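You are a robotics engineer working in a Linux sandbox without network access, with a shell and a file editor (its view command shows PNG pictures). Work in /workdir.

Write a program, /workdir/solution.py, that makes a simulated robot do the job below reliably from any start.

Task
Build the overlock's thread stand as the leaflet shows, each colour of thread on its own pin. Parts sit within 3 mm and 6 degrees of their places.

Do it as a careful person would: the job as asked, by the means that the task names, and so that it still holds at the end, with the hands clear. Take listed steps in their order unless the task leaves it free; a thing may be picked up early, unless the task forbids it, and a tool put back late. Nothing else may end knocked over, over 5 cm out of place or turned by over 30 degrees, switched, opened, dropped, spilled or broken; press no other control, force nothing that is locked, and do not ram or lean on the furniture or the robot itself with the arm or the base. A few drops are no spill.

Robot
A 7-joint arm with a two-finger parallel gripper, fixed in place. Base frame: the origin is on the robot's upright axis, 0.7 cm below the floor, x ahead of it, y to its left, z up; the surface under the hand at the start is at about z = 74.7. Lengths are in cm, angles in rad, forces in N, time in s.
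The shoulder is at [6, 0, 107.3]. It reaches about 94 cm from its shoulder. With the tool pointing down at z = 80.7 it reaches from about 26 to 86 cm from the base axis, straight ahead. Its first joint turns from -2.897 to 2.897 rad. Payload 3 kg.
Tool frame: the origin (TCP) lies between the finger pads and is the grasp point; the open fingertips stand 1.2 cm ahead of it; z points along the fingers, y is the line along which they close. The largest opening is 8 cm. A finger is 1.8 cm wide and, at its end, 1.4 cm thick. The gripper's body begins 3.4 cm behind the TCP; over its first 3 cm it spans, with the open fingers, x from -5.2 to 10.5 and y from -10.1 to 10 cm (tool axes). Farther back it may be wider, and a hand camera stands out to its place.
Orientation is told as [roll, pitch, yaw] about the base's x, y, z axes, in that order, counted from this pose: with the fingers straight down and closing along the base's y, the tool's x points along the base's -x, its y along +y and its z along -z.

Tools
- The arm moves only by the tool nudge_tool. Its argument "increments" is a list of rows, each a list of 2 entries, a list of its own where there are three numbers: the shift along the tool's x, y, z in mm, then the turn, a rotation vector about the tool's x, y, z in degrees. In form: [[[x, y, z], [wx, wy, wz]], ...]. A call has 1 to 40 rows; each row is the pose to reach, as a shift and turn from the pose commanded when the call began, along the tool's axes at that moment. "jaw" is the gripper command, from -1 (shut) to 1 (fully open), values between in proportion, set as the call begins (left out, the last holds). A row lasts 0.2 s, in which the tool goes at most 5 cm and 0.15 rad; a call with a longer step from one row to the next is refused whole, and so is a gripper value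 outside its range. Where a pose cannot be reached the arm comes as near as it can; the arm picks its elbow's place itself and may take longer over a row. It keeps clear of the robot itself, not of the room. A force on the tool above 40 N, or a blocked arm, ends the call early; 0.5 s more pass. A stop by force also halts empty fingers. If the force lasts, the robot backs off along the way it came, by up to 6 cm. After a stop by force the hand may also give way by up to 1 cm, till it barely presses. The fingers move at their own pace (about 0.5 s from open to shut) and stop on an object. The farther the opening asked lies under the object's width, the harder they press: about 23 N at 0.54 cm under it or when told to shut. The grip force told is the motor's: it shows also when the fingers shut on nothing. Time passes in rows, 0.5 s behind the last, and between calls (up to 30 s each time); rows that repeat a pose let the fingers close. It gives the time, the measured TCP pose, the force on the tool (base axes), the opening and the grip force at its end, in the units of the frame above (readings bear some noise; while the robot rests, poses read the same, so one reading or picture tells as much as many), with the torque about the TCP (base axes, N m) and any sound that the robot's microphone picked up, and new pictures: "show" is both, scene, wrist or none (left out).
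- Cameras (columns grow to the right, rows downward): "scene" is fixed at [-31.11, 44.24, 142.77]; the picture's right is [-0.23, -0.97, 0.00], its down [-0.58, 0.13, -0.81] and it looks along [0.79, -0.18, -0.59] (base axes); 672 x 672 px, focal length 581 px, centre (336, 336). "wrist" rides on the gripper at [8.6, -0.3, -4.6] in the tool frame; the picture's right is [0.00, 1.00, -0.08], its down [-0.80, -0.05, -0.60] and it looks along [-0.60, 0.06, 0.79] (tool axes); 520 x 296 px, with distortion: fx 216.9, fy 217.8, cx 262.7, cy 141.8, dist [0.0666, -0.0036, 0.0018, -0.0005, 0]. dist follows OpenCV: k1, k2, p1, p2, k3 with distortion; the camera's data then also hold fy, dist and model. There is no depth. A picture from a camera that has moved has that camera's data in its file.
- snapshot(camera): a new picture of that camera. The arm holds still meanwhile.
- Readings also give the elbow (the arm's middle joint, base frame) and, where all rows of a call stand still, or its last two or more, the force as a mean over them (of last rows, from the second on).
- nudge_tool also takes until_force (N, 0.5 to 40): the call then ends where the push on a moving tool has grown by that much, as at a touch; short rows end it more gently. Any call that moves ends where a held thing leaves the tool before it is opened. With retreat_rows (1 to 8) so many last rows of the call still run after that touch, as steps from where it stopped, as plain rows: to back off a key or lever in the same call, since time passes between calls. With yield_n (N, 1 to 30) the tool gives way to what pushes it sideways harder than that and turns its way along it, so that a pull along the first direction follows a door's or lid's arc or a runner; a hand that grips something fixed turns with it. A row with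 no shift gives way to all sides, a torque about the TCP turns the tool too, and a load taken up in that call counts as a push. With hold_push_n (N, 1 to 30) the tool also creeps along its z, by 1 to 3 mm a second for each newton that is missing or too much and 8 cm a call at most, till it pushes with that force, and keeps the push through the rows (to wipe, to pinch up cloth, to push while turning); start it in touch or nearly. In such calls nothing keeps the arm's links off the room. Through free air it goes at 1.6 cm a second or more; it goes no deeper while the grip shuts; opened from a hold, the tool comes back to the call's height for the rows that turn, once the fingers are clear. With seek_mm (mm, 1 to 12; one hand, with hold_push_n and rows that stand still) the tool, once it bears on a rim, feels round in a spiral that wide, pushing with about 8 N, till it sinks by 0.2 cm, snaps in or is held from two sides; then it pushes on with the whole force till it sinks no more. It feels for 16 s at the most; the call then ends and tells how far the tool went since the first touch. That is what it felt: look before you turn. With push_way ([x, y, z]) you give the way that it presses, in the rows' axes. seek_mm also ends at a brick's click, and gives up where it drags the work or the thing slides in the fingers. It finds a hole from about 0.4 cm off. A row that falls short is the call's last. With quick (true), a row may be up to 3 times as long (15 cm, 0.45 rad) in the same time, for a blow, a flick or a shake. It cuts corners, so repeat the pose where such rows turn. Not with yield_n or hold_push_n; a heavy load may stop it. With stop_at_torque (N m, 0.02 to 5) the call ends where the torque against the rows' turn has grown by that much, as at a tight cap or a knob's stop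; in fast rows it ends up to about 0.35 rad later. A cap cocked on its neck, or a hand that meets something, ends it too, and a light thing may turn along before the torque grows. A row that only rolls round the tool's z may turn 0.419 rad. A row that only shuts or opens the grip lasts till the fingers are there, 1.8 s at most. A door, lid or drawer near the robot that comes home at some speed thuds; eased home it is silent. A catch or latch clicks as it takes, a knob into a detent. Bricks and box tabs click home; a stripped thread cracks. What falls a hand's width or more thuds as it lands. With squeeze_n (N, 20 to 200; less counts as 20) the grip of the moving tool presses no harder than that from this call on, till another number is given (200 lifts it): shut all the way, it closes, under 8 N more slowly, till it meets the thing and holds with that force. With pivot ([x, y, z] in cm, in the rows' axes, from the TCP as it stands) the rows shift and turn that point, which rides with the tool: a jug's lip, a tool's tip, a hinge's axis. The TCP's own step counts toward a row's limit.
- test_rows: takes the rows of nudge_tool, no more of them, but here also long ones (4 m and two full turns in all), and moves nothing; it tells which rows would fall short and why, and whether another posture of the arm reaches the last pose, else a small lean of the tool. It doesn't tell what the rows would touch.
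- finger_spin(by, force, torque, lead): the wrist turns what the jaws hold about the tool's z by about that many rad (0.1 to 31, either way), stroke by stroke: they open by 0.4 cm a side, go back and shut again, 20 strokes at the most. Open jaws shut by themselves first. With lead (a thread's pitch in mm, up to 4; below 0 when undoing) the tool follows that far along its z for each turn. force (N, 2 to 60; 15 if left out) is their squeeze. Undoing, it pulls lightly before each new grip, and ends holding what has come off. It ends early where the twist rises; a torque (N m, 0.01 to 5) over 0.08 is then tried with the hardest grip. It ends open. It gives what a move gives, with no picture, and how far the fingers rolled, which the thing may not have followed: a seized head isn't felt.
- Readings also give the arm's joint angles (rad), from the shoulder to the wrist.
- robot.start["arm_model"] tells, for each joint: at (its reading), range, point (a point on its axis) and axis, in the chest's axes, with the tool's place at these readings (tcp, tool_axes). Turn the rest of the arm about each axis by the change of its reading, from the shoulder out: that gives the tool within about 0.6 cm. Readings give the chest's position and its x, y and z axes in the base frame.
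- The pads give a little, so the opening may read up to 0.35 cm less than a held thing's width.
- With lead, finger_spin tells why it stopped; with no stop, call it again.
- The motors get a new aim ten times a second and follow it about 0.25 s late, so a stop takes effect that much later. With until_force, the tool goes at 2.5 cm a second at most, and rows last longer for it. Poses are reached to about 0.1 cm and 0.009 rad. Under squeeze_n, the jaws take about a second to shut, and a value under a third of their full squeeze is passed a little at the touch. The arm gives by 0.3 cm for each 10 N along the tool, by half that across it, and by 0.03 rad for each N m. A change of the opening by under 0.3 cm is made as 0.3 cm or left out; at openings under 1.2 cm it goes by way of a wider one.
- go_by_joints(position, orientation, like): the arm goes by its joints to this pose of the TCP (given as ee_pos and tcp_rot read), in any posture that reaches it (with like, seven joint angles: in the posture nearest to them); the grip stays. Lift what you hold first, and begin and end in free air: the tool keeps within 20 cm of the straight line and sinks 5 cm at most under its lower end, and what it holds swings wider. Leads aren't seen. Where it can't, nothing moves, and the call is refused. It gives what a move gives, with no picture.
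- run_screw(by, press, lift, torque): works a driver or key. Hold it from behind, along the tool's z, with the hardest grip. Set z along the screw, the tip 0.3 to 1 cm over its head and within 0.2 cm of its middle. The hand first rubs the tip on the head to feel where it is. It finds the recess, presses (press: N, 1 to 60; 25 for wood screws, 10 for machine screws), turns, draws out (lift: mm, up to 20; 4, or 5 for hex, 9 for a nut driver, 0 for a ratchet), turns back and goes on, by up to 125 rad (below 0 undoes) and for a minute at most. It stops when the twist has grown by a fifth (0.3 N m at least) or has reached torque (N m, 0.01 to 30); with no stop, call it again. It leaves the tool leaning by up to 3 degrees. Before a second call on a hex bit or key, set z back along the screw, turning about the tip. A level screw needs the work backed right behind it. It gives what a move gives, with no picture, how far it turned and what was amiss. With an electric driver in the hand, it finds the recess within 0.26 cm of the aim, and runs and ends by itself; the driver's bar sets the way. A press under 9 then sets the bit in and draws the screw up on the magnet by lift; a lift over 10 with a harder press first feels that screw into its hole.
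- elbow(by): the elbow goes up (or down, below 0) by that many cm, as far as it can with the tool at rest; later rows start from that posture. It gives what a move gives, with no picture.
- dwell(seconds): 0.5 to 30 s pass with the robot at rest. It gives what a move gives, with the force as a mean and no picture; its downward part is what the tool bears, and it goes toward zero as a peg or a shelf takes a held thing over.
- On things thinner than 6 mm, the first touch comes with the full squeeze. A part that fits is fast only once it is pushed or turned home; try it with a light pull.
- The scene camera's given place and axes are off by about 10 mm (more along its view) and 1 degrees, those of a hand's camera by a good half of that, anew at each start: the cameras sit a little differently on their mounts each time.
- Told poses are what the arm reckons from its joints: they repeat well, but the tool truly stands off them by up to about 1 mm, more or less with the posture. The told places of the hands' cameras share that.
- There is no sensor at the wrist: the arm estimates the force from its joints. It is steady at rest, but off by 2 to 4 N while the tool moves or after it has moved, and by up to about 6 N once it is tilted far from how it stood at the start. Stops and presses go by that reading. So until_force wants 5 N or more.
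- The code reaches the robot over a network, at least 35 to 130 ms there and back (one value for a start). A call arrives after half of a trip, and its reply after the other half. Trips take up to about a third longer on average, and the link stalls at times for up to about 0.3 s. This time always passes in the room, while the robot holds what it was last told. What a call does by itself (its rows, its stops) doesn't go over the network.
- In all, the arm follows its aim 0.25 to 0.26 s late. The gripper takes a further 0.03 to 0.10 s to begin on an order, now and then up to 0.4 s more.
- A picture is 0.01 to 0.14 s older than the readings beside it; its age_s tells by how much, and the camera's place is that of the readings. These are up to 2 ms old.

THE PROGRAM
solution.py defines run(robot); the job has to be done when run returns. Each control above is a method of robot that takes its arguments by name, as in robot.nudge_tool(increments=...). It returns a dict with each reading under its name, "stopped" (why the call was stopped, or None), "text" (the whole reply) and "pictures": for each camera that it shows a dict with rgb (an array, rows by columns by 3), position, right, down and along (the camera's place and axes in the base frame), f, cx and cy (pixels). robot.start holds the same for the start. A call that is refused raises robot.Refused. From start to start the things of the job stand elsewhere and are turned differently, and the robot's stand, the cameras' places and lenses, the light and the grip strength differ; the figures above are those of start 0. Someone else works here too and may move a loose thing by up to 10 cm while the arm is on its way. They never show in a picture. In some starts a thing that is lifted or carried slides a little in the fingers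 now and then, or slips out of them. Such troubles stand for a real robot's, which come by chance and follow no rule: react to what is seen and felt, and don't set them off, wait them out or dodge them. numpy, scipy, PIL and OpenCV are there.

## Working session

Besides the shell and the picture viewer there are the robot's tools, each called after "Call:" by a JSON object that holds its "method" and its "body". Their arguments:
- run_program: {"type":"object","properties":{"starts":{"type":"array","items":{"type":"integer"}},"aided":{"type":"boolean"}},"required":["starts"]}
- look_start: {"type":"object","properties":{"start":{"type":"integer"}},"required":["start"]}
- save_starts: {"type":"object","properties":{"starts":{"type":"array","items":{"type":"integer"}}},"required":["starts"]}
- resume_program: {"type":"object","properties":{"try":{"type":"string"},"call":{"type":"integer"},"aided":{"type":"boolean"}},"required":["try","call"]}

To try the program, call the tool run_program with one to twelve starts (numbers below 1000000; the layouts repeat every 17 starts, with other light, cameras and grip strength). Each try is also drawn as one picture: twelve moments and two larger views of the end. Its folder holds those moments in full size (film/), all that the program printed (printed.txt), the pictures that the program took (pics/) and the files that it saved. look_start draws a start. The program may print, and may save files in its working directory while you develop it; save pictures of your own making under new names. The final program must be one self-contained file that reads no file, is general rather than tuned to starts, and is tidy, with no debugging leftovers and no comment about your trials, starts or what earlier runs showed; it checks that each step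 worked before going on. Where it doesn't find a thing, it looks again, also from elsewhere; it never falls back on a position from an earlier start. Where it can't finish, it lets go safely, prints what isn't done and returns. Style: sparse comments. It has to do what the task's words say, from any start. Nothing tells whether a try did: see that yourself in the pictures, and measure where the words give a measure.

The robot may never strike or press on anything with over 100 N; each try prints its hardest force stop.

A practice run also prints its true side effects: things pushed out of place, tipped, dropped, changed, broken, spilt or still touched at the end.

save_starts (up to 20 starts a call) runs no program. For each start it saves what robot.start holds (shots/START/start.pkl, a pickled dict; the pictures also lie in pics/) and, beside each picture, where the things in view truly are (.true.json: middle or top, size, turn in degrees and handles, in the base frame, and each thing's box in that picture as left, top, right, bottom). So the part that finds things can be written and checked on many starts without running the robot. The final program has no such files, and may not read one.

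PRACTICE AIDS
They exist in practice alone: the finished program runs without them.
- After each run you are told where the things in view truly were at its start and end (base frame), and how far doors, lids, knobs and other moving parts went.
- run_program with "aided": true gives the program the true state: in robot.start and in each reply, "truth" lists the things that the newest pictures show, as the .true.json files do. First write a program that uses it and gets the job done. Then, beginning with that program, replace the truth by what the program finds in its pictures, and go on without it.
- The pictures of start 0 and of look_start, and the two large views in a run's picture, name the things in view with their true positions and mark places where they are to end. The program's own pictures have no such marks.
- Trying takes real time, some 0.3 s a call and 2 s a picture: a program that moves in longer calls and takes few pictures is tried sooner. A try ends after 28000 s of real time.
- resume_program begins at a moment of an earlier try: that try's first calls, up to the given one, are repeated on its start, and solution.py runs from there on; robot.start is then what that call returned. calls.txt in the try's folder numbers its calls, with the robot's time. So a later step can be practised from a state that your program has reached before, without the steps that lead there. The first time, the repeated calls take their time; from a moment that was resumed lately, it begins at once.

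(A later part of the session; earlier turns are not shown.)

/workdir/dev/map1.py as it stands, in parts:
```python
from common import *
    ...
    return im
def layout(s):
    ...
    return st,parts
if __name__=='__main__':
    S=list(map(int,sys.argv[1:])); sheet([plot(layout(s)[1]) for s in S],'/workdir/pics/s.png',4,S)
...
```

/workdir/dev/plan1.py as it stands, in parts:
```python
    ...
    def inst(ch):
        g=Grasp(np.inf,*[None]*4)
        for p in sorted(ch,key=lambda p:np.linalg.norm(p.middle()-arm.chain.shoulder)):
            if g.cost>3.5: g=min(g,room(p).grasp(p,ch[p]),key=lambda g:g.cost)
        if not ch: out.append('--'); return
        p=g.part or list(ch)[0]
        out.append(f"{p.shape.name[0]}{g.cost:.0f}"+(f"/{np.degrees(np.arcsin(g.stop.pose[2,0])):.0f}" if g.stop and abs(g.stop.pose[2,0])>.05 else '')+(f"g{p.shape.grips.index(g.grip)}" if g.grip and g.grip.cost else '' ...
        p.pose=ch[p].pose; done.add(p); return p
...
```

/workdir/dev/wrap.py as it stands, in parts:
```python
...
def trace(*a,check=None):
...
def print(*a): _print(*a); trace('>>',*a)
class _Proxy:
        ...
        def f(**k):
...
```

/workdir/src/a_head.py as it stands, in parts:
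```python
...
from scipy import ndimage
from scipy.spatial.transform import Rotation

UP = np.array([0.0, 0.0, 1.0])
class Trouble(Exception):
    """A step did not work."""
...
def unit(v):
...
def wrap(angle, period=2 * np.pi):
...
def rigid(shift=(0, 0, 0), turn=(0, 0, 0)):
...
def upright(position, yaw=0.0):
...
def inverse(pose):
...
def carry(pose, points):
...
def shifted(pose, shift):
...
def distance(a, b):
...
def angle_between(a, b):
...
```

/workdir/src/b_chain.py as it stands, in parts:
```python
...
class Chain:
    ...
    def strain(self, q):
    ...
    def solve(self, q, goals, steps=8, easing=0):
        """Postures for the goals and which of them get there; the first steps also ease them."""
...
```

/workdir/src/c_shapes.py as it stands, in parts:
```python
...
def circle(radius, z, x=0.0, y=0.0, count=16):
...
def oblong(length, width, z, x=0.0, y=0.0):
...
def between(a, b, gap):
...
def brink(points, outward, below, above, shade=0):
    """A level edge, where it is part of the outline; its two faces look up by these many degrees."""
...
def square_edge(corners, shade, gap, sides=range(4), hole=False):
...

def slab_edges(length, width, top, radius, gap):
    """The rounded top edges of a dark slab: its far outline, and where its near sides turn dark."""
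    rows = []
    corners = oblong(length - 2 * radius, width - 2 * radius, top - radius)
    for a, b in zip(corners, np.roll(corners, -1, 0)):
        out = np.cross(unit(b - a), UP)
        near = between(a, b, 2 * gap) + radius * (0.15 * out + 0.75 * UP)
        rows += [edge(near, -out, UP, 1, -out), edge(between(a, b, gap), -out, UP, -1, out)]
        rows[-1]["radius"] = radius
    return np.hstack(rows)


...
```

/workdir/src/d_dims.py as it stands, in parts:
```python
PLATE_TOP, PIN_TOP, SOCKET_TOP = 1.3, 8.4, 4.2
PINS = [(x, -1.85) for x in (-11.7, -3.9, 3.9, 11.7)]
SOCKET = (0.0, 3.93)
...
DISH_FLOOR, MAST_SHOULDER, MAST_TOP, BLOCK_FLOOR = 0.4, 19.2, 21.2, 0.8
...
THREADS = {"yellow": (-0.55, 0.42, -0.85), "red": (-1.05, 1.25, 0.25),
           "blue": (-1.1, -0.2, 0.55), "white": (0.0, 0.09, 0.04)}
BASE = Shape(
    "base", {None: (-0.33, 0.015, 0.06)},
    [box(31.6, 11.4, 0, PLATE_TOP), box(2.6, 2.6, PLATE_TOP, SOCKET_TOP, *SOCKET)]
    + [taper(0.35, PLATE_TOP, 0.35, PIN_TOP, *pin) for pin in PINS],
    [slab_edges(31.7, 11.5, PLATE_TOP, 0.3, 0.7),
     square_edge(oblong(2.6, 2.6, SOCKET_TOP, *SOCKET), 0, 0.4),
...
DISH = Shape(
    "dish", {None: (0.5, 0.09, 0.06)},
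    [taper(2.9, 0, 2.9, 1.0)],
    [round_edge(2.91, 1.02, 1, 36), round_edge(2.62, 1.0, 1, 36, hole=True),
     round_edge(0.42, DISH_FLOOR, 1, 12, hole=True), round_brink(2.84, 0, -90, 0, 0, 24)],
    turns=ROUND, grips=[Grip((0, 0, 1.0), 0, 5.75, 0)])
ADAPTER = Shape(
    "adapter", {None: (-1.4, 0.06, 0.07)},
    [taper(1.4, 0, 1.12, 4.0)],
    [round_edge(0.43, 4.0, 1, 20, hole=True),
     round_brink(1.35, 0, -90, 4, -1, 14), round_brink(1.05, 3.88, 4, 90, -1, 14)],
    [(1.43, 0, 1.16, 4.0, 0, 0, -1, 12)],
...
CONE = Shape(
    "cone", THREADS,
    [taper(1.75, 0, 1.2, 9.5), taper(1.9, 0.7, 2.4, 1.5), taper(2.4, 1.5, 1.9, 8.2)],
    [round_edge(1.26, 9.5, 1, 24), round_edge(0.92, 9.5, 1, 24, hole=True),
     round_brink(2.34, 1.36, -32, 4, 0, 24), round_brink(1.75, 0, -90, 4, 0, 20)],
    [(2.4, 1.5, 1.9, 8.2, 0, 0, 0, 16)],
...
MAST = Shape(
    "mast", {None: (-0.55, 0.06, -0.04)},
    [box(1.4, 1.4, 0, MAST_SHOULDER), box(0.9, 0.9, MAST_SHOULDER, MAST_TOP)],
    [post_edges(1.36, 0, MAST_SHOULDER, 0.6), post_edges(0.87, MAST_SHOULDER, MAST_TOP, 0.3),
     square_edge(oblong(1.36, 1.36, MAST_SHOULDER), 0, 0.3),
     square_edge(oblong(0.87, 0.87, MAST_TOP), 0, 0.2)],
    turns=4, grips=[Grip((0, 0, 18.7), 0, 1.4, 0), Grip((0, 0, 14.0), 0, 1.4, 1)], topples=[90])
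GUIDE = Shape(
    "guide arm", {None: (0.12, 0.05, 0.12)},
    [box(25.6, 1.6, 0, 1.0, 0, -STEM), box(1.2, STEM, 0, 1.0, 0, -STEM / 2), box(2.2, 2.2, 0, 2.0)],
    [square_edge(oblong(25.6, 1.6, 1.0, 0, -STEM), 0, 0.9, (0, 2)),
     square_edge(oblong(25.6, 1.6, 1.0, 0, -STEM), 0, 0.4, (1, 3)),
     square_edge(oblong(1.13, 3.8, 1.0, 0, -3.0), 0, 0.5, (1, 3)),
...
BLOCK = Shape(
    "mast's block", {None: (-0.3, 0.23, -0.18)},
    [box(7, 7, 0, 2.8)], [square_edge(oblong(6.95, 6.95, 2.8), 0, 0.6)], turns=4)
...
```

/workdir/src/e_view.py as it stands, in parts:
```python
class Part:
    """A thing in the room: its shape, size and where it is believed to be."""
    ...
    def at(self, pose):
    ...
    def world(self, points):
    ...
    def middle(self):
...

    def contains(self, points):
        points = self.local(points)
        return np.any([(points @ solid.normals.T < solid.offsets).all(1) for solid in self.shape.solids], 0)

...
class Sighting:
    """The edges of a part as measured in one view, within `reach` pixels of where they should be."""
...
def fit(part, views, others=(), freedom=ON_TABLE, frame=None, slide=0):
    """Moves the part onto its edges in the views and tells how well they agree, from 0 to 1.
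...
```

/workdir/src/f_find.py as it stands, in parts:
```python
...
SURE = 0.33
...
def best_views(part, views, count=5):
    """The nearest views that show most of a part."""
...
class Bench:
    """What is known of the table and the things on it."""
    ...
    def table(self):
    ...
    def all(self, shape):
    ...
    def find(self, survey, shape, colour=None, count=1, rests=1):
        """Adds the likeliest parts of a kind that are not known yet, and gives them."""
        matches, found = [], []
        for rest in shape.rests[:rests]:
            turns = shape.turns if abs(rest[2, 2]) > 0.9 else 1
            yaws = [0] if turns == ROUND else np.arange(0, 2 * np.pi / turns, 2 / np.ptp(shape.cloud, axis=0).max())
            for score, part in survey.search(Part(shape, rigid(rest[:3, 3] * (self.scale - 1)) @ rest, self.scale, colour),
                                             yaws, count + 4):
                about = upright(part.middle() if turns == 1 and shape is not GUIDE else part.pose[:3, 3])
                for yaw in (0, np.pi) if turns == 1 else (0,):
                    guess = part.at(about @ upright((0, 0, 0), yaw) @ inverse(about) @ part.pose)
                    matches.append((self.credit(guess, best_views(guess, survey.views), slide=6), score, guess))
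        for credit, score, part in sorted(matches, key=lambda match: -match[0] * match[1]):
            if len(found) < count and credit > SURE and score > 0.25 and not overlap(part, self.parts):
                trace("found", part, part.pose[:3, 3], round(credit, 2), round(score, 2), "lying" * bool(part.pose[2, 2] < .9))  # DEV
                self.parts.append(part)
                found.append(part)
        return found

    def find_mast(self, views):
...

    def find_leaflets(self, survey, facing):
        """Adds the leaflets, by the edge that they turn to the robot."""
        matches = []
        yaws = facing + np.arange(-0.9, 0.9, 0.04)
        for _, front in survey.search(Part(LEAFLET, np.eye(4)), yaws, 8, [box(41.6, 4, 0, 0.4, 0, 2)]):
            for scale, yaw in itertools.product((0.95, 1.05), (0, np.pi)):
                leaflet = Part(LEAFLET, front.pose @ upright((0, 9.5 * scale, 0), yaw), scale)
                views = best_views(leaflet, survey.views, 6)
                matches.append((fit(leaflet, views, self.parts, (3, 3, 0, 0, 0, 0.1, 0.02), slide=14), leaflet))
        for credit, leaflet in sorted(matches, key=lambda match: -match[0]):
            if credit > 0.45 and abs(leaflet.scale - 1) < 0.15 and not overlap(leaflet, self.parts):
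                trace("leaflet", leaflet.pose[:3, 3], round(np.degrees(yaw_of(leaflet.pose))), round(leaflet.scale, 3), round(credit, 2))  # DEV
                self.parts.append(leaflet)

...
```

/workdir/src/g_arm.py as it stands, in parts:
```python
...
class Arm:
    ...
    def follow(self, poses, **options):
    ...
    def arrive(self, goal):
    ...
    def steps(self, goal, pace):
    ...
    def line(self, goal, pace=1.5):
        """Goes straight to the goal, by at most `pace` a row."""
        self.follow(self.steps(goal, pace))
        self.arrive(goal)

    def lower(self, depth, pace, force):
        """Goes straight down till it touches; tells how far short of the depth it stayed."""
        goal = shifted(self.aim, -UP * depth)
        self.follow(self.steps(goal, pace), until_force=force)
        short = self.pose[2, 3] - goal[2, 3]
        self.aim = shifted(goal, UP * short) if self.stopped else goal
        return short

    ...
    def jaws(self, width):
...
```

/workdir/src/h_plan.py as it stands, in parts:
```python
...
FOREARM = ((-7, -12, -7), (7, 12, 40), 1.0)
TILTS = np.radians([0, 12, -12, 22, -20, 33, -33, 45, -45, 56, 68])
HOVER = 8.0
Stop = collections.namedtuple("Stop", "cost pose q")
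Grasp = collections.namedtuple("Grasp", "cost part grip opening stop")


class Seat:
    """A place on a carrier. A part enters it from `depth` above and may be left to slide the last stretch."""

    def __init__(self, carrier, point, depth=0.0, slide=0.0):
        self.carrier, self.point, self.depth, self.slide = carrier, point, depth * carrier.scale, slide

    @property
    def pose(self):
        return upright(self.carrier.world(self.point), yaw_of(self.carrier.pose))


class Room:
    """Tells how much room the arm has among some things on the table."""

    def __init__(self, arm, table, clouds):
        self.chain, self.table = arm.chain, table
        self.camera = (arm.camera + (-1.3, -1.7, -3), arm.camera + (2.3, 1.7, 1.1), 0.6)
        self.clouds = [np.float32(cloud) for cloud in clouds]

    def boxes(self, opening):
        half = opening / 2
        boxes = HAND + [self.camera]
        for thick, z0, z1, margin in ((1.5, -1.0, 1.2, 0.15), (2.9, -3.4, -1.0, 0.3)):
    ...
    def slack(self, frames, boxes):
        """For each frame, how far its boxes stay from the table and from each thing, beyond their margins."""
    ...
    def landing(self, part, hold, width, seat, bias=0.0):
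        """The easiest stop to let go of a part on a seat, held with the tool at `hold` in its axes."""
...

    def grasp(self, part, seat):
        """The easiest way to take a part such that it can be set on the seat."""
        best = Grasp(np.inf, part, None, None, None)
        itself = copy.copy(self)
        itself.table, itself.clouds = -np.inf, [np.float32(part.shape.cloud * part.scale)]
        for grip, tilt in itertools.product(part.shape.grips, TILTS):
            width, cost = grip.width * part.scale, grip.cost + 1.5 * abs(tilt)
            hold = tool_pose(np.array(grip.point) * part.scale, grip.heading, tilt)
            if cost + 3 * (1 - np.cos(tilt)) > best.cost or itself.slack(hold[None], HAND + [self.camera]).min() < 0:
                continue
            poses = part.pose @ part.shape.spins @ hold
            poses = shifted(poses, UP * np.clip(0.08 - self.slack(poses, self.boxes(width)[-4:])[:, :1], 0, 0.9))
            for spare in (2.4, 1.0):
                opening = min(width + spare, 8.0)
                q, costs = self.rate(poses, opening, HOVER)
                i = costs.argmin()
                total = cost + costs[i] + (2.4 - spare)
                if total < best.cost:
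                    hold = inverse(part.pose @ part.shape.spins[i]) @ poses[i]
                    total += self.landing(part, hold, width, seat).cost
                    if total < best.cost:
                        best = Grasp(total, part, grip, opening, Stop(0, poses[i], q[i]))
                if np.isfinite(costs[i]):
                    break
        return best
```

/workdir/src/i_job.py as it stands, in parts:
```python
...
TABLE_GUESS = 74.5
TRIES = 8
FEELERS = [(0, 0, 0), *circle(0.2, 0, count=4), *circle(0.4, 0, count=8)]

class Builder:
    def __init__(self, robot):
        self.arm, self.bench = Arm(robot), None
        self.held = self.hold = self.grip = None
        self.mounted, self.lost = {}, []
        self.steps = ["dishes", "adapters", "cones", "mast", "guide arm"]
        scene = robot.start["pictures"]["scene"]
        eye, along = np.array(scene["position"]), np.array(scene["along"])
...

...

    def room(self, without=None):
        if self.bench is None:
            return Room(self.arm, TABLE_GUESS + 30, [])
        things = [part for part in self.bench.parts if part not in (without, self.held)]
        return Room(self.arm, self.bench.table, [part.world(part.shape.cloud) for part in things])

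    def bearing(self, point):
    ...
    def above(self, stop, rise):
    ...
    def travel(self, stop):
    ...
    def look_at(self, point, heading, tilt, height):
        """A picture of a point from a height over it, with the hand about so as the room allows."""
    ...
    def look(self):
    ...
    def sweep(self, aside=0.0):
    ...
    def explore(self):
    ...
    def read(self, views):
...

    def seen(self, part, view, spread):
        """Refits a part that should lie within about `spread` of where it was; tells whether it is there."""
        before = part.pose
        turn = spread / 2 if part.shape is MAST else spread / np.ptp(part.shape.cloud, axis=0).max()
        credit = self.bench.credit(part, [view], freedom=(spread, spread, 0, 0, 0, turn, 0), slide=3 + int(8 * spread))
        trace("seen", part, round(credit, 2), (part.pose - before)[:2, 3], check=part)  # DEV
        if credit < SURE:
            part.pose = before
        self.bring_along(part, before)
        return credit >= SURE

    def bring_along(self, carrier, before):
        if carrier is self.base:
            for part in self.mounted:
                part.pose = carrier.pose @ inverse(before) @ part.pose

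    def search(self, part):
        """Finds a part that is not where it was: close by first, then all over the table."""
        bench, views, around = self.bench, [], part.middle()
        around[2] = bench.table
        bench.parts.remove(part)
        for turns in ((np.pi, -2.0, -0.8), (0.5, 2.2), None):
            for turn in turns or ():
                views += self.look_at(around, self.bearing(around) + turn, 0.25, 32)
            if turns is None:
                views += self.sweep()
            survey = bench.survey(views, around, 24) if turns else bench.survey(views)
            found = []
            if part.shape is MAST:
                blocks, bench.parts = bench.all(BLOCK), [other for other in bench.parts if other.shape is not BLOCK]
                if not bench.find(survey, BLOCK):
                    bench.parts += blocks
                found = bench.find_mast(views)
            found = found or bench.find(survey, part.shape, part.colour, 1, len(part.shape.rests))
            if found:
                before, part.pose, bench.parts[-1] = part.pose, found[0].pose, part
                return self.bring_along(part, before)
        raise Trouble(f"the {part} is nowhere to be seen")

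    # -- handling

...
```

View /workdir/pics/s.png

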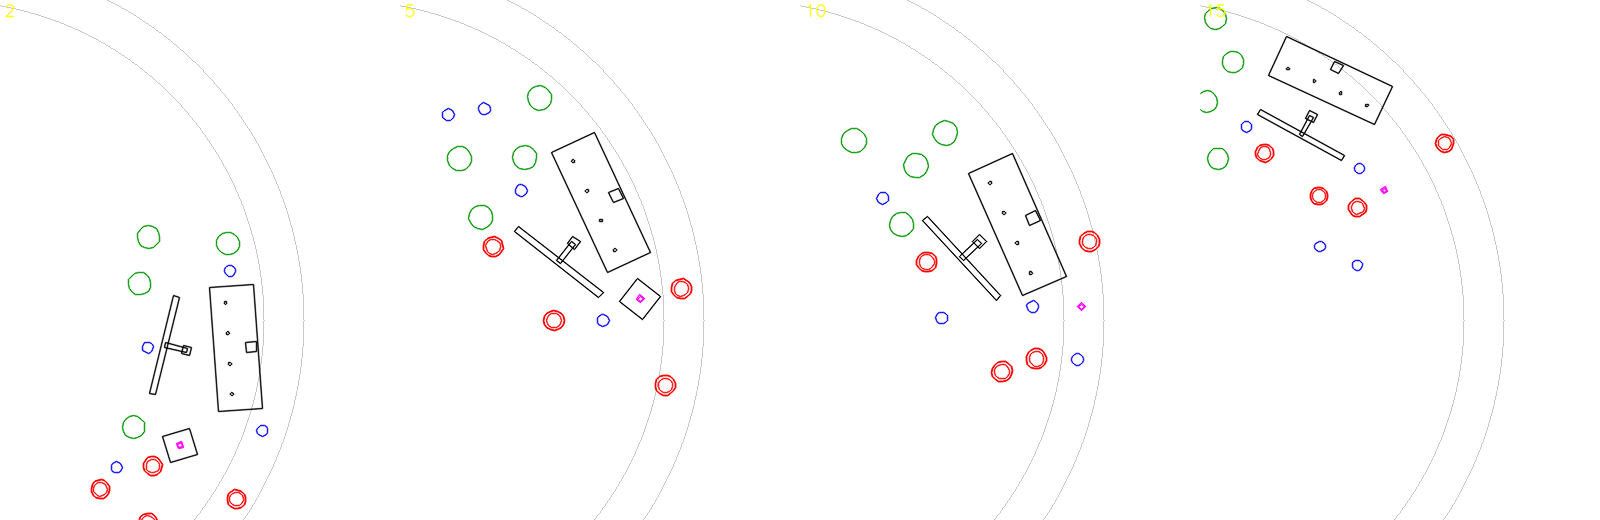

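```bash
cd /workdir && python - <<'E'
import re
p='src/h_plan.py'; s=open(p).read()
a=s.index('class Seat:'); b=s.index('class Room:')
s=s[:a]+'''class Seat:
    """A place on a carrier, or on the table if there is none.

    A part enters it from `depth` above and may be left to slide the last stretch. `square` is half
    the width of a square joint, counted below zero where the part brings the hole."""

    def __init__(self, carrier, place, depth=0.0, slide=0.0, square=0.0):
        scale = carrier.scale if carrier else 1
        self.carrier, self.place = carrier, shifted(place, place[:3, 3] * (scale - 1))
        self.depth, self.slide, self.square = depth * scale, slide, square * scale

    @property
    def pose(self):
        return self.carrier.pose @ self.place if self.carrier else self.place

    def tipped(self, pose, way, angle):
        """A pose that is tipped over the corner of the joint's mouth that lies this way."""
        corner = self.pose[:3, 3] + UP * self.depth + way * abs(self.square) * np.sqrt(2)
        return rigid(corner, np.cross(UP, way) * angle) @ shifted(pose, -corner)


'''+s[b:]
s=s.replace("TILTS = np.radians([0, 12, -12, 22, -20, 33, -33, 45, -45, 56, 68])","TILTS = np.radians([0, 12, -12, 22, -20, 33, -33, 45, -45, 56, -52, 68, -68, 86, -86, 105, -110])")
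s=s.replace('''    def grasp(self, part, seat):
        """The easiest way to take a part such that it can be set on the seat."""
        best = Grasp(np.inf, part, None, None, None)''','''    def grasp(self, part, seat=None):
        """The easiest way to take a part, such that it can be set on the seat."""
        best = Grasp(np.inf, part, seat, None, None, None)''')
s=s.replace('''        for grip, tilt in itertools.product(part.shape.grips, TILTS):
''','''        # With its camera hanging low, the hand would not see the stand.
        tilts = TILTS[TILTS > -0.4] if seat and seat.carrier else TILTS
        for grip, tilt in itertools.product(part.shape.grips, tilts):
''')
s=s.replace('''            width, cost = grip.width * part.scale, grip.cost + 1.5 * abs(tilt)
''','''            width, cost = grip.width * part.scale, grip.cost + 1.5 * abs(tilt)
''')
s=s.replace('''            if cost + 3 * (1 - np.cos(tilt)) > best.cost or itself''','''            if cost > best.cost or itself''')
s=s.replace('''                if total < best.cost:
                    hold = inverse(part.pose @ part.shape.spins[i]) @ poses[i]
                    total += self.landing(part, hold, width, seat).cost
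                    if total < best.cost:
                        best = Grasp(total, part, grip, opening, Stop(0, poses[i], q[i]))
''','''                if seat and total < best.cost:
                    hold = inverse(part.pose @ part.shape.spins[i]) @ poses[i]
                    total += self.landing(part, hold, width, seat).cost
                if total < best.cost:
                    best = Grasp(total, part, seat, grip, opening, Stop(0, poses[i], q[i]))
''')
s=s.replace('"cost part grip opening stop"','"cost part seat grip opening stop"')
s+='''
    def clearings(self, spots, near):
        """A few roomy spots of the table within easy reach."""
        spots = spots[abs(np.linalg.norm((spots - self.chain.shoulder)[:, :2], axis=1) - 56) < 12]
        room = KDTree(np.vstack(self.clouds)[:, :2]).query(spots[:, :2])[0]
        worth = np.minimum(room, 15) - 0.06 * np.linalg.norm(spots - near, axis=1)
        for _ in range(4):
            spot = spots[worth.argmax()]
            worth[np.linalg.norm(spots - spot, axis=1) < 9] = -np.inf
            yield spot
'''
open(p,'w').write(s)

p='src/a_head.py'; s=open(p).read()
s=s.replace("from scipy.spatial.transform","from scipy.spatial import KDTree\nfrom scipy.spatial.transform")
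open(p,'w').write(s)

p='src/e_view.py'; s=open(p).read()
s=s.replace('''    def contains(self, points):''','''    def stands(self):
        return self.pose[2, 2] > 0.9

    def resting(self, rest, spot=(0, 0, 0), yaw=0.0):
        """Its pose when it rests on one of its sides, with its middle over a spot."""
        pose = shifted(rest, rest[:3, 3] * (self.scale - 1))
        return upright(spot, yaw) @ shifted(pose, -self.at(pose).middle() * [1, 1, 0])

    def contains(self, points):''')
open(p,'w').write(s)

p='src/f_find.py'; s=open(p).read()
a=s.index("            for score, part in survey.search(Part(shape, rigid(rest"); b=s.index("        for credit, score, part in sorted(matches")
s=s[:a]+'''            for score, part in survey.search(sought.at(sought.resting(rest)), yaws, count + 4):
                about = upright(part.middle())
                for yaw in (0, np.pi) if turns == 1 else (0,):
                    guess = part.at(about @ upright((0, 0, 0), yaw) @ inverse(about) @ part.pose)
                    matches.append((self.credit(guess, best_views(guess, survey.views), slide=6), score, guess))
'''+s[b:]
s=s.replace("        matches, found = [], []\n        for rest in shape.rests[:rests]:","        matches, found, sought = [], [], Part(shape, None, self.scale, colour)\n        for rest in shape.rests[:rests]:")
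open(p,'w').write(s)

p='src/d_dims.py'; s=open(p).read()
s=s.replace('''     square_edge(oblong(1.36, 1.36, MAST_SHOULDER), 0, 0.3),
''','''     square_edge(oblong(1.36, 1.36, MAST_SHOULDER), 0, 0.3), square_foot(oblong(1.36, 1.36, 0), 0.12),
''')
open(p,'w').write(s)
p='src/c_shapes.py'; s=open(p).read()
s=s.replace('''def slab_edges(''','''def square_foot(corners, gap):
    return np.hstack([brink(between(a, b, gap), np.cross(unit(b - a), UP), -90, 0)
                      for a, b in zip(corners, np.roll(corners, -1, 0))])


def slab_edges(''')
open(p,'w').write(s)

p='src/g_arm.py'; s=open(p).read()
s=s.replace('''        goal = shifted(self.aim, -UP * depth)
        self.follow(self.steps(goal, pace), until_force=force)
        short = self.pose[2, 3] - goal[2, 3]
        self.aim = shifted(goal, UP * short) if self.stopped else goal
''','''        goal, opening = shifted(self.aim, -UP * depth), self.opening
        self.follow(self.steps(goal, pace), until_force=force)
        short = self.pose[2, 3] - goal[2, 3]
        self.aim = shifted(goal, UP * short) if self.stopped else goal
        if self.opening < opening / 2:
            raise Trouble("the grip was lost")
''')
s=s.replace('''        self.follow(self.steps(goal, pace))
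        self.arrive(goal)
''','''        self.path(self.steps(goal, pace))

    def path(self, poses):
        self.follow(poses)
        self.arrive(poses[-1])
''')
open(p,'w').write(s)

p='src/i_job.py'; s=open(p).read()
a=s.index("    def seen(self, part, view, spread):")
s=s[:a]+'''    def seen(self, part, view, spread):
        """Refits a part that should lie within about `spread` of where it was; tells whether it is there."""
        before = part.pose
        turn = spread / 2 if part.shape is MAST and part.stands() else spread / np.ptp(part.shape.cloud, axis=0).max()
        credit = self.bench.credit(part, [view], freedom=(spread, spread, 0, 0, 0, turn, 0), slide=3 + int(8 * spread))
        trace("seen", part, round(credit, 2), (part.pose - before)[:2, 3], check=part)  # DEV
        if credit < SURE:
            part.pose = before
        self.bring_along(part, before)
        return credit >= SURE

    def bring_along(self, carrier, before):
        if carrier is self.base:
            for part in self.mounted:
                part.pose = carrier.pose @ inverse(before) @ part.pose

    def loose(self):
        return [part for part in self.bench.parts if part.shape.grips and part not in self.mounted]

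    def miss(self, part):
        print(f"The {part} is not where it should be.")
        self.bench.parts.remove(part)
        self.lost.append(part)

    def look_round(self, view, centre):
        """Notes the neighbours of a part that should show plainly in a view and don't."""
        for part in self.loose():
            if part is not centre and np.linalg.norm(part.middle() - view.eye) < 35:
                before = part.pose
                if Sighting(part, view, self.bench.parts).share > 0.7 and not self.seen(part, view, 0.3):
                    self.miss(part)
                part.pose = before

    def search(self, part):
        """Finds a lost part: close to where it was last known first, then all over the table."""
        bench, views, around = self.bench, [], part.middle()
        around[2] = bench.table
        for turns in ((np.pi, -2.0, -0.8), (0.5, 2.2), None):
            for turn in turns or ():
                views += self.look_at(around, self.bearing(around) + turn, 0.25, 32)
            if turns is None:
                views += self.sweep()
            survey = bench.survey(views, around, 24) if turns else bench.survey(views)
            pose = bench.find_again(part, survey, self.mounted if part is self.base else ())
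            if pose is not None:
                before, part.pose = part.pose, pose
                bench.parts.append(part)
                self.lost.remove(part)
                return self.bring_along(part, before)
        raise Trouble(f"the {part} is nowhere to be seen")

    # -- handling

    def pick(self, grasp):
        """Takes a part; tells False if that has to be planned anew as things lie elsewhere."""
        arm, part = self.arm, grasp.part
        planned = part.pose
        self.travel(self.above(grasp.stop, HOVER))
        arm.jaws(grasp.opening)
        view = self.look()
        if not self.seen(part, view, 0.6):
            self.miss(part)
        self.look_round(view, part)
        if self.lost or distance(part.pose, planned) > 0.6 or angle_between(part.pose, planned) > 0.1:
            return False
        hover = shifted(part.pose @ inverse(planned) @ grasp.stop.pose, UP * HOVER)
        arm.line(hover)
        width = grasp.grip.width * part.scale
        if arm.lower(HOVER, 0.5, 12) < 0.3:
            arm.jaws(0)
        trace("grip", part, round(arm.opening - width, 2), round(grasp.cost, 1), "tilt", round(np.degrees(np.arcsin(arm.pose[2, 0]))))  # DEV
        if not -0.7 < arm.opening - width < 0.4:
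            arm.jaws(grasp.opening)
            arm.line(hover)
            raise Trouble(f"the grip on the {part} failed")
        hold = inverse(part.pose) @ arm.pose
        off_centre = carry(inverse(hold), np.array(grasp.grip.point) * part.scale)[1]
        self.held, self.width = part, width
        self.hold = self.first_hold = hold @ rigid((0, off_centre, 0))
        arm.line(hover, 1.0)
        return True

    def check_hold(self, view):
        """Measures how the held part sits in the fingers, where it may have slid or turned."""
        part, tool = self.held, view.tool
        if self.arm.opening < self.width / 2:
            raise Trouble("the grip was lost")
        part.pose = tool @ inverse(self.first_hold)
        slid = [part.at(tool @ rigid(turn=(0, turn, 0)) @ inverse(self.hold)) for turn in np.arange(-0.6, 0.61, 0.1)]
        still = fit(part, [view], (), (0.05, 0.04, 0.05, 0.003, 0.01, 0.003, 0), tool)
        credits = [fit(guess, [view], (), (0.6, 0.04, 0.6, 0.005, 0.1, 0.005, 0), tool, 22) for guess in slid]
        if max(credits) > still + 0.15:
            part.pose = slid[np.argmax(credits)].pose
            self.first_hold = inverse(part.pose) @ tool
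        trace("hold", part, round(still, 2), round(max(credits), 2), "SLID" * bool(max(credits) > still + 0.15), check=part)  # DEV
        self.hold = inverse(part.pose) @ tool

    def aligned(self, seat, rise=0.0):
        """The tool's pose that has the held part on its seat, or that far over it."""
        poses = seat.pose @ self.held.shape.spins @ self.hold
        return shifted(poses[angle_between(self.arm.aim, poses).argmin()], UP * rise)

    def approach(self, seat):
        """Brings the held part over its seat with both freshly measured; tells how far it is to slide."""
        arm, part = self.arm, self.held
        for _ in range(5):
            turns = angle_between(arm.aim, seat.pose @ part.shape.spins @ self.hold)
            stop = self.room().landing(part, self.hold, self.width, seat, 0.3 * (turns > 0.13))
            if np.isinf(stop.cost):
                raise Trouble(f"there is no room to set the {part} down")
            short = max(stop.pose[2, 3] - (seat.pose @ self.hold)[2, 3], 0) if seat.slide else 0
            self.travel(self.above(stop, seat.depth - short + 4))
            view = self.look()
            if seat.carrier and not self.seen(seat.carrier, view, 0.15):
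                raise Trouble(f"the {seat.carrier} is not where it was")
            aligned = self.aligned(seat, short)
            if distance(aligned, stop.pose) < 0.3 and angle_between(aligned, stop.pose) < 0.05:
                return short
        raise Trouble(f"the {part} won't come into line")

    def hover(self, seat, aside):
        """Holds the part just over its seat's mouth."""
        for _ in range(4):
            self.arm.line(shifted(self.aligned(seat, seat.depth + GAP), aside), 0.8)
            self.look()
            if distance(shifted(self.aligned(seat, seat.depth + GAP), aside), self.arm.aim) < 0.08:
                break

    def lean_in(self, seat):
        """Starts a square joint: a corner goes in first, is drawn against the walls and is set upright."""
        arm, room = self.arm, self.room()
        mouth = shifted(arm.aim, -UP * GAP)
        ways = circle(1, 0, count=8)[1::2] @ seat.pose[:3, :3].T
        poses = np.array([seat.tipped(mouth, way, LEAN) for way in ways])
        q, reached = arm.chain.solve([arm.q] * len(ways), poses, 12)
        reached &= room.slack(poses, room.boxes(arm.opening)[:-4]).min(1) > 0
        if not reached.any():
            return arm.lower(GAP, 0.2, 8)
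        way = ways[np.where(reached, arm.chain.strain(q) + ways @ seat.pose[:3, 1], np.inf).argmin()]
        draw = way * np.sign(seat.square) * 0.3
        arm.path([shifted(seat.tipped(mouth, way, share * LEAN), UP * GAP - share * draw)
                  for share in np.linspace(0.1, 1, 10)])
        sunk = 0.5 - arm.lower(GAP + 0.5, 0.08, 7)
        trace("lean", way, round(sunk, 2), arm.force, bool(arm.stopped))  # DEV
        stages = np.vstack([np.linspace((LEAN, -1), (LEAN, 1), 7), np.linspace((LEAN, 1), (0, 1), 15)])
        arm.path([shifted(seat.tipped(mouth, way, angle), share * draw - UP * sunk) for angle, share in stages])

    def enter(self, seat):
        arm = self.arm
        for feeler in FEELERS:
            self.hover(seat, feeler)
            ready = arm.aim
            if seat.square:
                self.lean_in(seat)
            stuck = arm.lower(arm.aim[2, 3] - ready[2, 3] + GAP + 1.0, 0.2, 12)
            trace("enter", self.held, round(stuck, 2), arm.force, feeler)  # DEV
            if stuck < 0.35:
                return
            arm.line(shifted(arm.aim, UP * (ready[2, 3] - arm.aim[2, 3])), 0.5)
        raise Trouble(f"the {self.held} won't go onto its place")

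    def put(self, seat):
        arm, part = self.arm, self.held
        short = self.approach(seat)

        def height():
            return arm.aim[2, 3] - self.aligned(seat, short)[2, 3]

        if seat.carrier:
            self.enter(seat)
        if seat.square:
            # The mast's foot is kept at its socket's front wall, so that the guide arm's weight can't lean it.
            pose = self.aligned(seat, height())
            lead = rigid(pose[:3, 3], -0.018 * seat.pose[:3, 0] * (seat.square > 0))
            arm.line(lead @ shifted(pose, -pose[:3, 3]), 0.1)
        if height() > 0.5 and arm.lower(height() - 0.3, 0.5, 14) > 0.6 and seat.carrier:
            raise Trouble(f"the {part} jams")
        arm.lower(max(height(), 0) + (0 if short > 0.01 else 0.5), 0.12, 7)
        trace("down", part, round(short, 2), round(height(), 2), arm.force)  # DEV
        self.let_go(seat.pose, max(seat.depth - short + 3, 7))

    def let_go(self, pose, rise):
        self.held.pose, self.held = pose, None
        self.arm.jaws(self.width + 1.2)
        self.arm.line(shifted(self.arm.aim, UP * rise))

    def move(self, grasp):
        """Takes a part to its seat; tells whether it is seen there afterwards."""
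        if not self.pick(grasp):
            return False
        part = grasp.part
        try:
            self.put(grasp.seat)
        except Trouble:
            if self.still_held():
                raise
            if np.linalg.norm((part.pose - grasp.seat.pose)[:2, 3]) > 1:
                self.miss(part)
                return False
            part.pose = grasp.seat.pose
        if self.seen(part, self.look(), 0.15):
            return True
        self.miss(part)
        return False

    def still_held(self):
        if self.held:
            self.arm.jaws(0)
            if self.arm.opening < self.width / 2:
                print(f"The {self.held} has slipped out.")
                self.let_go(self.arm.pose @ inverse(self.hold), 7)
        return self.held is not None

    # -- making room

    def parking(self, part):
        """How to stand a part on a clear spot; failing that, how to lay it where it can be stood up."""
        room = self.room(part)
        if np.isinf(room.grasp(part).cost):
            return None
        for rest, spot in itertools.product(part.shape.rests, room.clearings(self.bench.spots, part.middle())):
            standing = Seat(None, upright(spot))
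            for turn in (np.pi, 2.2, -2.2) if rest[2, 2] < 0.9 else (-np.pi / 2,):
                seat = Seat(None, part.resting(rest, spot, self.bearing(spot) + turn))
                grasp = room.grasp(part, seat)
                if np.isfinite(grasp.cost) and np.isfinite(room.grasp(part.at(seat.pose), standing).cost):
                    return grasp
        return None

    def make_room(self, parts):
        """Brings one of the parts to where it is easy to take, or else moves aside what is in its way."""
        for part in parts:
            grasp = self.parking(part)
            if grasp:
                return self.move(grasp)
        for count, part in itertools.product((1, 2), parts):
            near = sorted(self.loose(), key=lambda other: np.linalg.norm(other.middle() - part.middle()))[1:6]
            for blockers in itertools.combinations(sorted(near, key=lambda other: other.shape.height), count):
                if np.isfinite(self.room(part, *blockers).grasp(part).cost):
                    for grasp in filter(None, map(self.parking, blockers)):
                        return self.move(grasp)
        raise Trouble(f"the {part} can't be reached")

    def set_down(self):
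        """Puts whatever is still held on a clear spot of the table."""
        if self.still_held():
            part, room = self.held, self.room()
            for rest, spot, yaw in itertools.product(
                    part.shape.rests, room.clearings(self.bench.spots, self.arm.pose[:3, 3]), range(6)):
                seat = Seat(None, part.resting(rest, spot, yaw))
                if np.isfinite(room.landing(part, self.hold, self.width, seat).cost):
                    return self.put(seat)
            raise Trouble(f"there is no room for the {part}")

    # -- building

    def install(self, seats):
        """Puts the easiest of some parts on its seat, and gives that part."""
        for _ in range(TRIES):
            try:
                self.set_down()
                while self.lost:
                    self.search(self.lost[0])
                best = None
                for part in sorted(seats, key=lambda part: np.linalg.norm(part.middle() - self.arm.chain.shoulder)):
                    if best is None or best.cost > 3.5:
                        grasp = self.room(part).grasp(part, seats[part])
                        best = grasp if best is None or grasp.cost < best.cost else best
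                if np.isinf(best.cost):
                    self.make_room(seats)
                elif self.move(best):
                    self.mounted[best.part] = best.seat
                    return best.part
            except Trouble as trouble:
                print(f"Trying again, as {trouble}.")
        raise Trouble("a step took too many tries")

    def hemmed_in(self, seats):
        """Those of some parts that would be harder to take once the others are on their seats."""
        hemmed = {}
        for part, seat in seats.items():
            room = self.room(*seats)
            cost = room.grasp(part).cost
            room.clouds += [np.float32(other.at(seats[other].pose).world(other.shape.cloud))
                            for other in seats if other is not part]
            if room.grasp(part).cost > cost + 1:
                hemmed[part] = seat
        return hemmed

    def build(self):
        self.explore()
        bench, base = self.bench, self.base
        print("The leaflet shows:", ", ".join(self.threads))
        for shape, height, slide in ((DISH, PLATE_TOP, 4), (ADAPTER, PLATE_TOP + DISH_FLOOR, 4),
                                     (CONE, PLATE_TOP + DISH_FLOOR, 2)):
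            pins = [Seat(base, upright((*pin, height)), PIN_TOP - height, slide) for pin in PINS]
            for pin in pins:
                seats = {part: pins[self.threads.index(part.colour)] if shape is CONE else pin
                         for part in bench.all(shape) if part not in self.mounted}
                self.install(shape is CONE and self.hemmed_in(seats) or seats)
            self.steps.pop(0)
        socket = Seat(base, upright((*SOCKET, PLATE_TOP)), SOCKET_TOP - PLATE_TOP, square=0.7)
        mast = self.install({bench.all(MAST)[0]: socket})
        self.steps.pop(0)
        tenon = Seat(mast, upright((0, 0, MAST_SHOULDER)), MAST_TOP - MAST_SHOULDER, square=-0.45)
        self.install({bench.all(GUIDE)[0]: tenon})
        self.steps.pop(0)
        self.look_at(mast.middle(), self.bearing(mast.middle()) + np.pi, 0.4, 30)


def run(robot):
    builder = Builder(robot)
    try:
        builder.build()
        print("The thread stand is built.")
    except (Trouble, robot.Refused) as trouble:
        print(f"Stopped: {trouble}. Not done: {', '.join(builder.steps)}.")
'''
s=s.replace('''TRIES = 8
FEELERS = [(0, 0, 0), *circle(0.2, 0, count=4), *circle(0.4, 0, count=8)]''','''TRIES = 10
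GAP = 0.6
LEAN = 0.33
FEELERS = [np.zeros(3), *circle(0.13, 0, count=6)[[0, 2, 4, 1, 3, 5]], *circle(0.27, 0, count=10)]''')
s=s.replace("self.held = self.hold = self.grip = None","self.held = self.hold = self.first_hold = self.width = None")
s=s.replace('''    def room(self, without=None):''','''    def room(self, *without):''').replace("if part not in (without, self.held)]","if part not in (*without, self.held)]")
open(p,'w').write(s)

p='src/f_find.py'; s=open(p).read()
s=s.replace('''    def find_leaflets(self''','''    def find_again(self, part, survey, riders):
        """The pose of a lost part, if the survey shows it; its riders have gone with it."""
        trial, found = copy.copy(self), []
        trial.parts = [other for other in self.parts if other not in riders]
        if part.shape is MAST:
            block = self.all(BLOCK)[0]
            trial.parts.remove(block)
            block.pose = (trial.find(survey, BLOCK) or [block])[0].pose
            found = trial.find_mast(survey.views)
        found = found or trial.find(survey, part.shape, part.colour, 1, len(part.shape.rests))
        return found[0].pose if found else None

    def find_leaflets(self''')
open(p,'w').write(s)
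E
dev/build.sh dev/wrap.py
```

```text
1604 solution.py
```

```bash
cd /workdir/dev && cat > plan2.py <<'E'
from map1 import *
class R:
    def __init__(s,st): s.start=st
class Fake(Builder):
    def __init__(s,n,tweak=None):
        st,parts=layout(n); Builder.__init__(s,R(st)); b=s.bench=Bench.__new__(Bench); b.parts=parts; s.base=b.all(BASE)[0]
        if not b.all(BLOCK): m=b.all(MAST)[0]; parts.append(Part(BLOCK,shifted(m.pose,-UP*.8*m.scale),m.scale))
        b.centre=s.centre.copy(); b.centre[2]=s.base.pose[2,3]; b.scale=s.base.scale
        g=np.mgrid[-20:100:2,-80:80:2,0:1].reshape(3,-1).T+UP*b.table
        b.spots=g[abs(wrap(np.arctan2(g[:,1],g[:,0]-6)-s.bearing(s.centre)))<.9]; s.out=[]
        s.threads=list(np.random.permutation(list(THREADS)))
        for p,c in zip(b.all(CONE),THREADS): p.colour=c
    def explore(s): pass
    def look_at(s,*a): return []
    def move(s,g):
        p=g.part; h=inverse(p.pose)@g.stop.pose
        s.out.append(('' if g.seat.carrier else 'PARK' if g.seat.pose[2,2]>.9 else 'LAY')+f"{p.shape.name[0]}{g.cost:.0f}"+(f"/{np.degrees(np.arctan2(h[2,0],-h[2,2])):.0f}" if abs(h[2,0])>.05 else '')+(f"g{p.shape.grips.index(g.grip)}" if g.grip.cost else ''))
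        p.pose=g.seat.pose; return True
if __name__=='__main__':
  import builtins,common; common.print=lambda *a:None
  for n in map(int,sys.argv[1:]):
    t0=time.time(); f=Fake(n)
    try: f.build()
    except Trouble as e: f.out.append(str(e))
    print(n,' '.join(f.out),round(time.time()-t0),flush=True)
E
(OMP_NUM_THREADS=1 python plan2.py 0 1 2 3 4 5 6 7 8 > /tmp/a.txt 2>&1 &  OMP_NUM_THREADS=1 python plan2.py 9 10 11 12 13 14 15 16 > /tmp/b.txt 2>&1; wait); cat /tmp/a.txt /tmp/b.txt
```

```text
0 d2 d3 d2 d3 a3/12 a2 a2 a2 c1 c2 c2 c2/-12 m0 g4g2 10
1 d3 d3 d3 d3 a3 a2 a3 a2 c6/33 c1 c1 c1 m1/-20 g4g2 8
2 d2 d3 d2 d3/12 a2 a3 a5/12 PARKm0 a4/-20 c1/12 c1 c1 c3/-20 m0 g3/-12 15
3 d3 d2 d3 d4 a3 a2 a2 a6/22 c1 c1 c1 c2 m0 g3g2 7
4 d3 d2 d2 d3/12 a2 a2 a2 a3/-12 c1 c2 c1 c1 m1/-20 g3g2 7
5 d3 d3 d3 d4 a2 a2 a2 a3 c1 c1 c1/-12 PARKm0 c4/-20 m0 g4/-12g2 15
6 d2 d3 d3 d3 a3 a2 a3 a3 c1 c1 c1 c4/12 m0 g4/-12g2 9
7 d3 d2 d3 d3 a2 a2 a3 a3 c1 c1 c1 c4/12 m0 g3g2 8
8 d2 d2 d3 d5/33 a2 a2 a2 a2 c1 c1 c1 c2 m3/45 g2/-12 6
9 d3 d3 d3 d3 a2 a4/12 a4/12 a5/12 c1 c1 c1 c6/33 m1/12 g3g2 12
10 d2 d3 d3 d4 a2 a2 a3 a5/-20 c5/33 c1 c1 c2 m1/22 g4/-12g2 9
11 d3 d3 d2 d4/-12 a2 a3 a2 a4/-12 c1 c1 c2 c3/-12 m0 g2/-12 9
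12 d3 d2 d3 d3/-12 a2 a2 a2 a3/-12 c2 c1/-12 c2/12 c3/-12 m0 g2 8
13 d3 d3 d3 d3 a3 a2 a2 a3 c1 c2 c1 c4/22 m0 g3/-12 10
14 d3 d2 d3 d2 a2 a2 a2 a3 c1 c1 c1 c6/45 m0 g2/-12 10
15 d2 d3 d3 d2 a2 a3 a2 a6/-12 c11/68 c1 c2 c3 m0 g3g2 9
16 d3 d3 d4 d4/-12 a2 a2 a2 a3 c1 c1 c2 c5/33 m0 g3g2 12
```

Call:
{"method": "run_program", "body": {"starts": [18,19,26], "aided": true}}

```text
start 18: the program ran to its end; ended at 1356 s after 787 calls; force stops 0; side effects: none; picture: runs/009_start18/film.png
truly, at the start (base frame, cm): thread stand base middle [52.6, 58.7, 79.4], turned -44.0 degrees; cone dish middle [21.6, 43.7, 75.4], turned 23.0 degrees; cone adapter middle [58.7, 38.4, 77.0], turned 172.0 degrees; overlock cone middle [71.5, 59.4, 80.0], turned 97.0 degrees; cone dish middle [33.4, 72.4, 75.4], turned -14.0 degrees; cone adapter middle [39.9, 32.9, 77.0], turned -155.0 degrees; overlock cone middle [44.9, 27.7, 80.0], turned -87.0 degrees; cone dish middle [30.9, 39.6, 75.4], turned 95.0 degrees; cone adapter middle [26.5, 50.1, 77.0], turned 28.0 degrees; overlock cone middle [68.2, 34.6, 80.0], turned -144.0 degrees; cone dish middle [19.9, 62.4, 75.4], turned 178.0 degrees; cone adapter middle [79.5, 25.2, 77.0], turned -52.0 degrees; overlock cone middle [58.5, 14.6, 80.0], turned -92.0 degrees; square mast middle [77.1, 43.3, 87.2], turned -151.0 degrees; thread guide arm middle [43.6, 49.7, 76.0], turned -36.0 degrees
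truly, at the end (base frame, cm): thread stand base middle [52.6, 58.7, 79.4], turned -44.0 degrees; cone dish middle [42.1, 66.0, 76.9], turned 23.0 degrees; overlock cone middle [42.1, 66.0, 82.0], turned 98.0 degrees; cone dish middle [60.3, 48.4, 76.9], turned -13.0 degrees; overlock cone middle [48.2, 60.2, 82.0], turned -57.0 degrees; cone dish middle [48.1, 60.1, 76.9], turned 96.0 degrees; overlock cone middle [54.3, 54.3, 82.0], turned -127.0 degrees; cone dish middle [54.3, 54.3, 76.9], turned 179.0 degrees; overlock cone middle [60.2, 48.5, 82.0], turned 152.0 degrees; square mast middle [55.6, 61.7, 87.9], turned -134.0 degrees; thread guide arm middle [51.5, 57.6, 77.5], turned -43.0 degrees; leaflet middle [47.8, 88.7, 87.9], turned -37.0 degrees
The leaflet shows: yellow, blue, red, white
Trying again, as the arm was held up.
The dish has slipped out.
The dish is not where it should be.
The guide arm is not where it should be.
Trying again, as the guide arm is nowhere to be seen.
Trying again, as the guide arm is nowhere to be seen.
Trying again, as the guide arm is nowhere to be seen.
Trying again, as the guide arm is nowhere to be seen.
Trying again, as the guide arm is nowhere to be seen.
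Trying again, as the guide arm is nowhere to be seen.
Trying again, as the guide arm is nowhere to be seen.
Trying again, as the guide arm is nowhere to be seen.
Trying again, as the guide arm is nowhere to be seen.
Stopped: a step took too many tries. Not done: guide arm.

start 19: the program ran to its end; ended at 1451 s after 801 calls; force stops 0; side effects: none; picture: runs/009_start19/film.png
truly, at the start (base frame, cm): thread stand base middle [79.0, -6.9, 78.0], turned -86.0 degrees; cone dish middle [53.4, -26.8, 74.4], turned -180.0 degrees; cone adapter middle [77.5, 12.3, 75.9], turned -168.0 degrees; overlock cone middle [79.1, -44.8, 78.6], turned 144.0 degrees; cone dish middle [77.0, 19.1, 74.4], turned 76.0 degrees; cone adapter middle [49.2, -36.8, 75.9], turned 113.0 degrees; overlock cone middle [57.0, -50.7, 78.6], turned -109.0 degrees; cone dish middle [57.1, 20.7, 74.4], turned -88.0 degrees; cone adapter middle [56.9, -6.8, 75.9], turned -61.0 degrees; overlock cone middle [58.2, -36.5, 78.6], turned -81.0 degrees; cone dish middle [54.9, 9.1, 74.4], turned 161.0 degrees; cone adapter middle [85.6, -27.6, 75.9], turned 159.0 degrees; overlock cone middle [45.1, -42.3, 78.6], turned -141.0 degrees; square mast middle [65.0, -31.3, 85.1], turned 107.0 degrees; thread guide arm middle [64.0, -7.0, 74.9], turned -104.0 degrees; mast block middle [65.0, -31.3, 75.3], turned -73.0 degrees
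truly, at the end (base frame, cm): thread stand base middle [79.0, -6.9, 78.0], turned -86.0 degrees; cone dish middle [78.0, -18.5, 75.8], turned -175.0 degrees; overlock cone middle [76.3, 4.3, 80.3], turned 89.0 degrees; cone dish middle [77.4, -10.9, 75.8], turned 81.0 degrees; overlock cone middle [76.9, -3.1, 80.3], turned -150.0 degrees; cone dish middle [76.9, -3.3, 75.8], turned -83.0 degrees; cone adapter middle [76.3, 4.4, 77.6], turned -132.0 degrees; overlock cone middle [77.4, -10.9, 80.3], turned -77.0 degrees; cone dish middle [76.3, 4.4, 75.8], turned 165.0 degrees; overlock cone middle [78.1, -18.4, 80.3], turned -77.0 degrees; square mast middle [82.5, -6.6, 85.7], turned -176.0 degrees; thread guide arm middle [79.5, -6.8, 94.7], turned -86.0 degrees; leaflet middle [100.4, 8.0, 87.2], turned -96.0 degrees
The leaflet shows: yellow, red, blue, white
Trying again, as the grip on the dish failed.
The dish is not where it should be.
The guide arm is not where it should be.
Trying again, as the guide arm is nowhere to be seen.
Trying again, as the guide arm is nowhere to be seen.
Trying again, as the guide arm is nowhere to be seen.
Trying again, as the guide arm is nowhere to be seen.
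Trying again, as the guide arm is nowhere to be seen.
Trying again, as the guide arm is nowhere to be seen.
Trying again, as the guide arm is nowhere to be seen.
Trying again, as the guide arm is nowhere to be seen.
Trying again, as the guide arm is nowhere to be seen.
Stopped: a step took too many tries. Not done: guide arm.

start 26: the program ran to its end; ended at 1383 s after 795 calls; force stops 0; side effects: none; picture: runs/009_start26/film.png
truly, at the start (base frame, cm): thread stand base middle [71.6, 24.7, 78.7], turned -43.0 degrees; cone dish middle [45.3, 51.3, 74.7], turned -78.0 degrees; cone adapter middle [47.4, 10.9, 76.4], turned -79.0 degrees; overlock cone middle [48.2, 4.2, 79.3], turned 58.0 degrees; cone dish middle [49.9, 43.5, 74.7], turned 117.0 degrees; cone adapter middle [74.0, 0.3, 76.4], turned 26.0 degrees; overlock cone middle [77.2, -27.3, 79.3], turned 80.0 degrees; cone dish middle [43.5, 37.9, 74.7], turned -97.0 degrees; cone adapter middle [65.7, -7.9, 76.4], turned -141.0 degrees; overlock cone middle [70.0, -12.5, 79.3], turned 160.0 degrees; cone dish middle [38.5, 19.6, 74.7], turned -62.0 degrees; cone adapter middle [72.4, -17.9, 76.4], turned 92.0 degrees; overlock cone middle [92.6, -8.0, 79.3], turned 143.0 degrees; square mast middle [86.5, 4.7, 86.4], turned -21.0 degrees; thread guide arm middle [58.9, 16.2, 75.3], turned -66.0 degrees
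truly, at the end (base frame, cm): thread stand base middle [71.6, 24.7, 78.7], turned -43.0 degrees; cone dish middle [79.4, 14.7, 76.2], turned 179.0 degrees; overlock cone middle [60.9, 31.7, 81.2], turned 60.0 degrees; cone dish middle [73.3, 20.4, 76.2], turned 120.0 degrees; overlock cone middle [67.1, 26.1, 81.2], turned 127.0 degrees; cone dish middle [67.1, 26.0, 76.2], turned -95.0 degrees; overlock cone middle [73.2, 20.5, 81.2], turned -18.0 degrees; cone dish middle [61.0, 31.7, 76.2], turned -60.0 degrees; overlock cone middle [79.4, 14.7, 81.2], turned 145.0 degrees; square mast middle [74.2, 27.6, 87.1], turned 47.0 degrees; thread guide arm middle [72.0, 25.2, 97.0], turned -43.0 degrees; leaflet middle [79.1, 52.8, 86.9], turned -56.0 degrees
The leaflet shows: yellow, blue, red, white
The guide arm is not where it should be.
Trying again, as the guide arm is nowhere to be seen.
Trying again, as the guide arm is nowhere to be seen.
Trying again, as the guide arm is nowhere to be seen.
Trying again, as the guide arm is nowhere to be seen.
Trying again, as the guide arm is nowhere to be seen.
Trying again, as the guide arm is nowhere to be seen.
Trying again, as the guide arm is nowhere to be seen.
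Trying again, as the guide arm is nowhere to be seen.
Trying again, as the guide arm is nowhere to be seen.
Stopped: a step took too many tries. Not done: guide arm.
```

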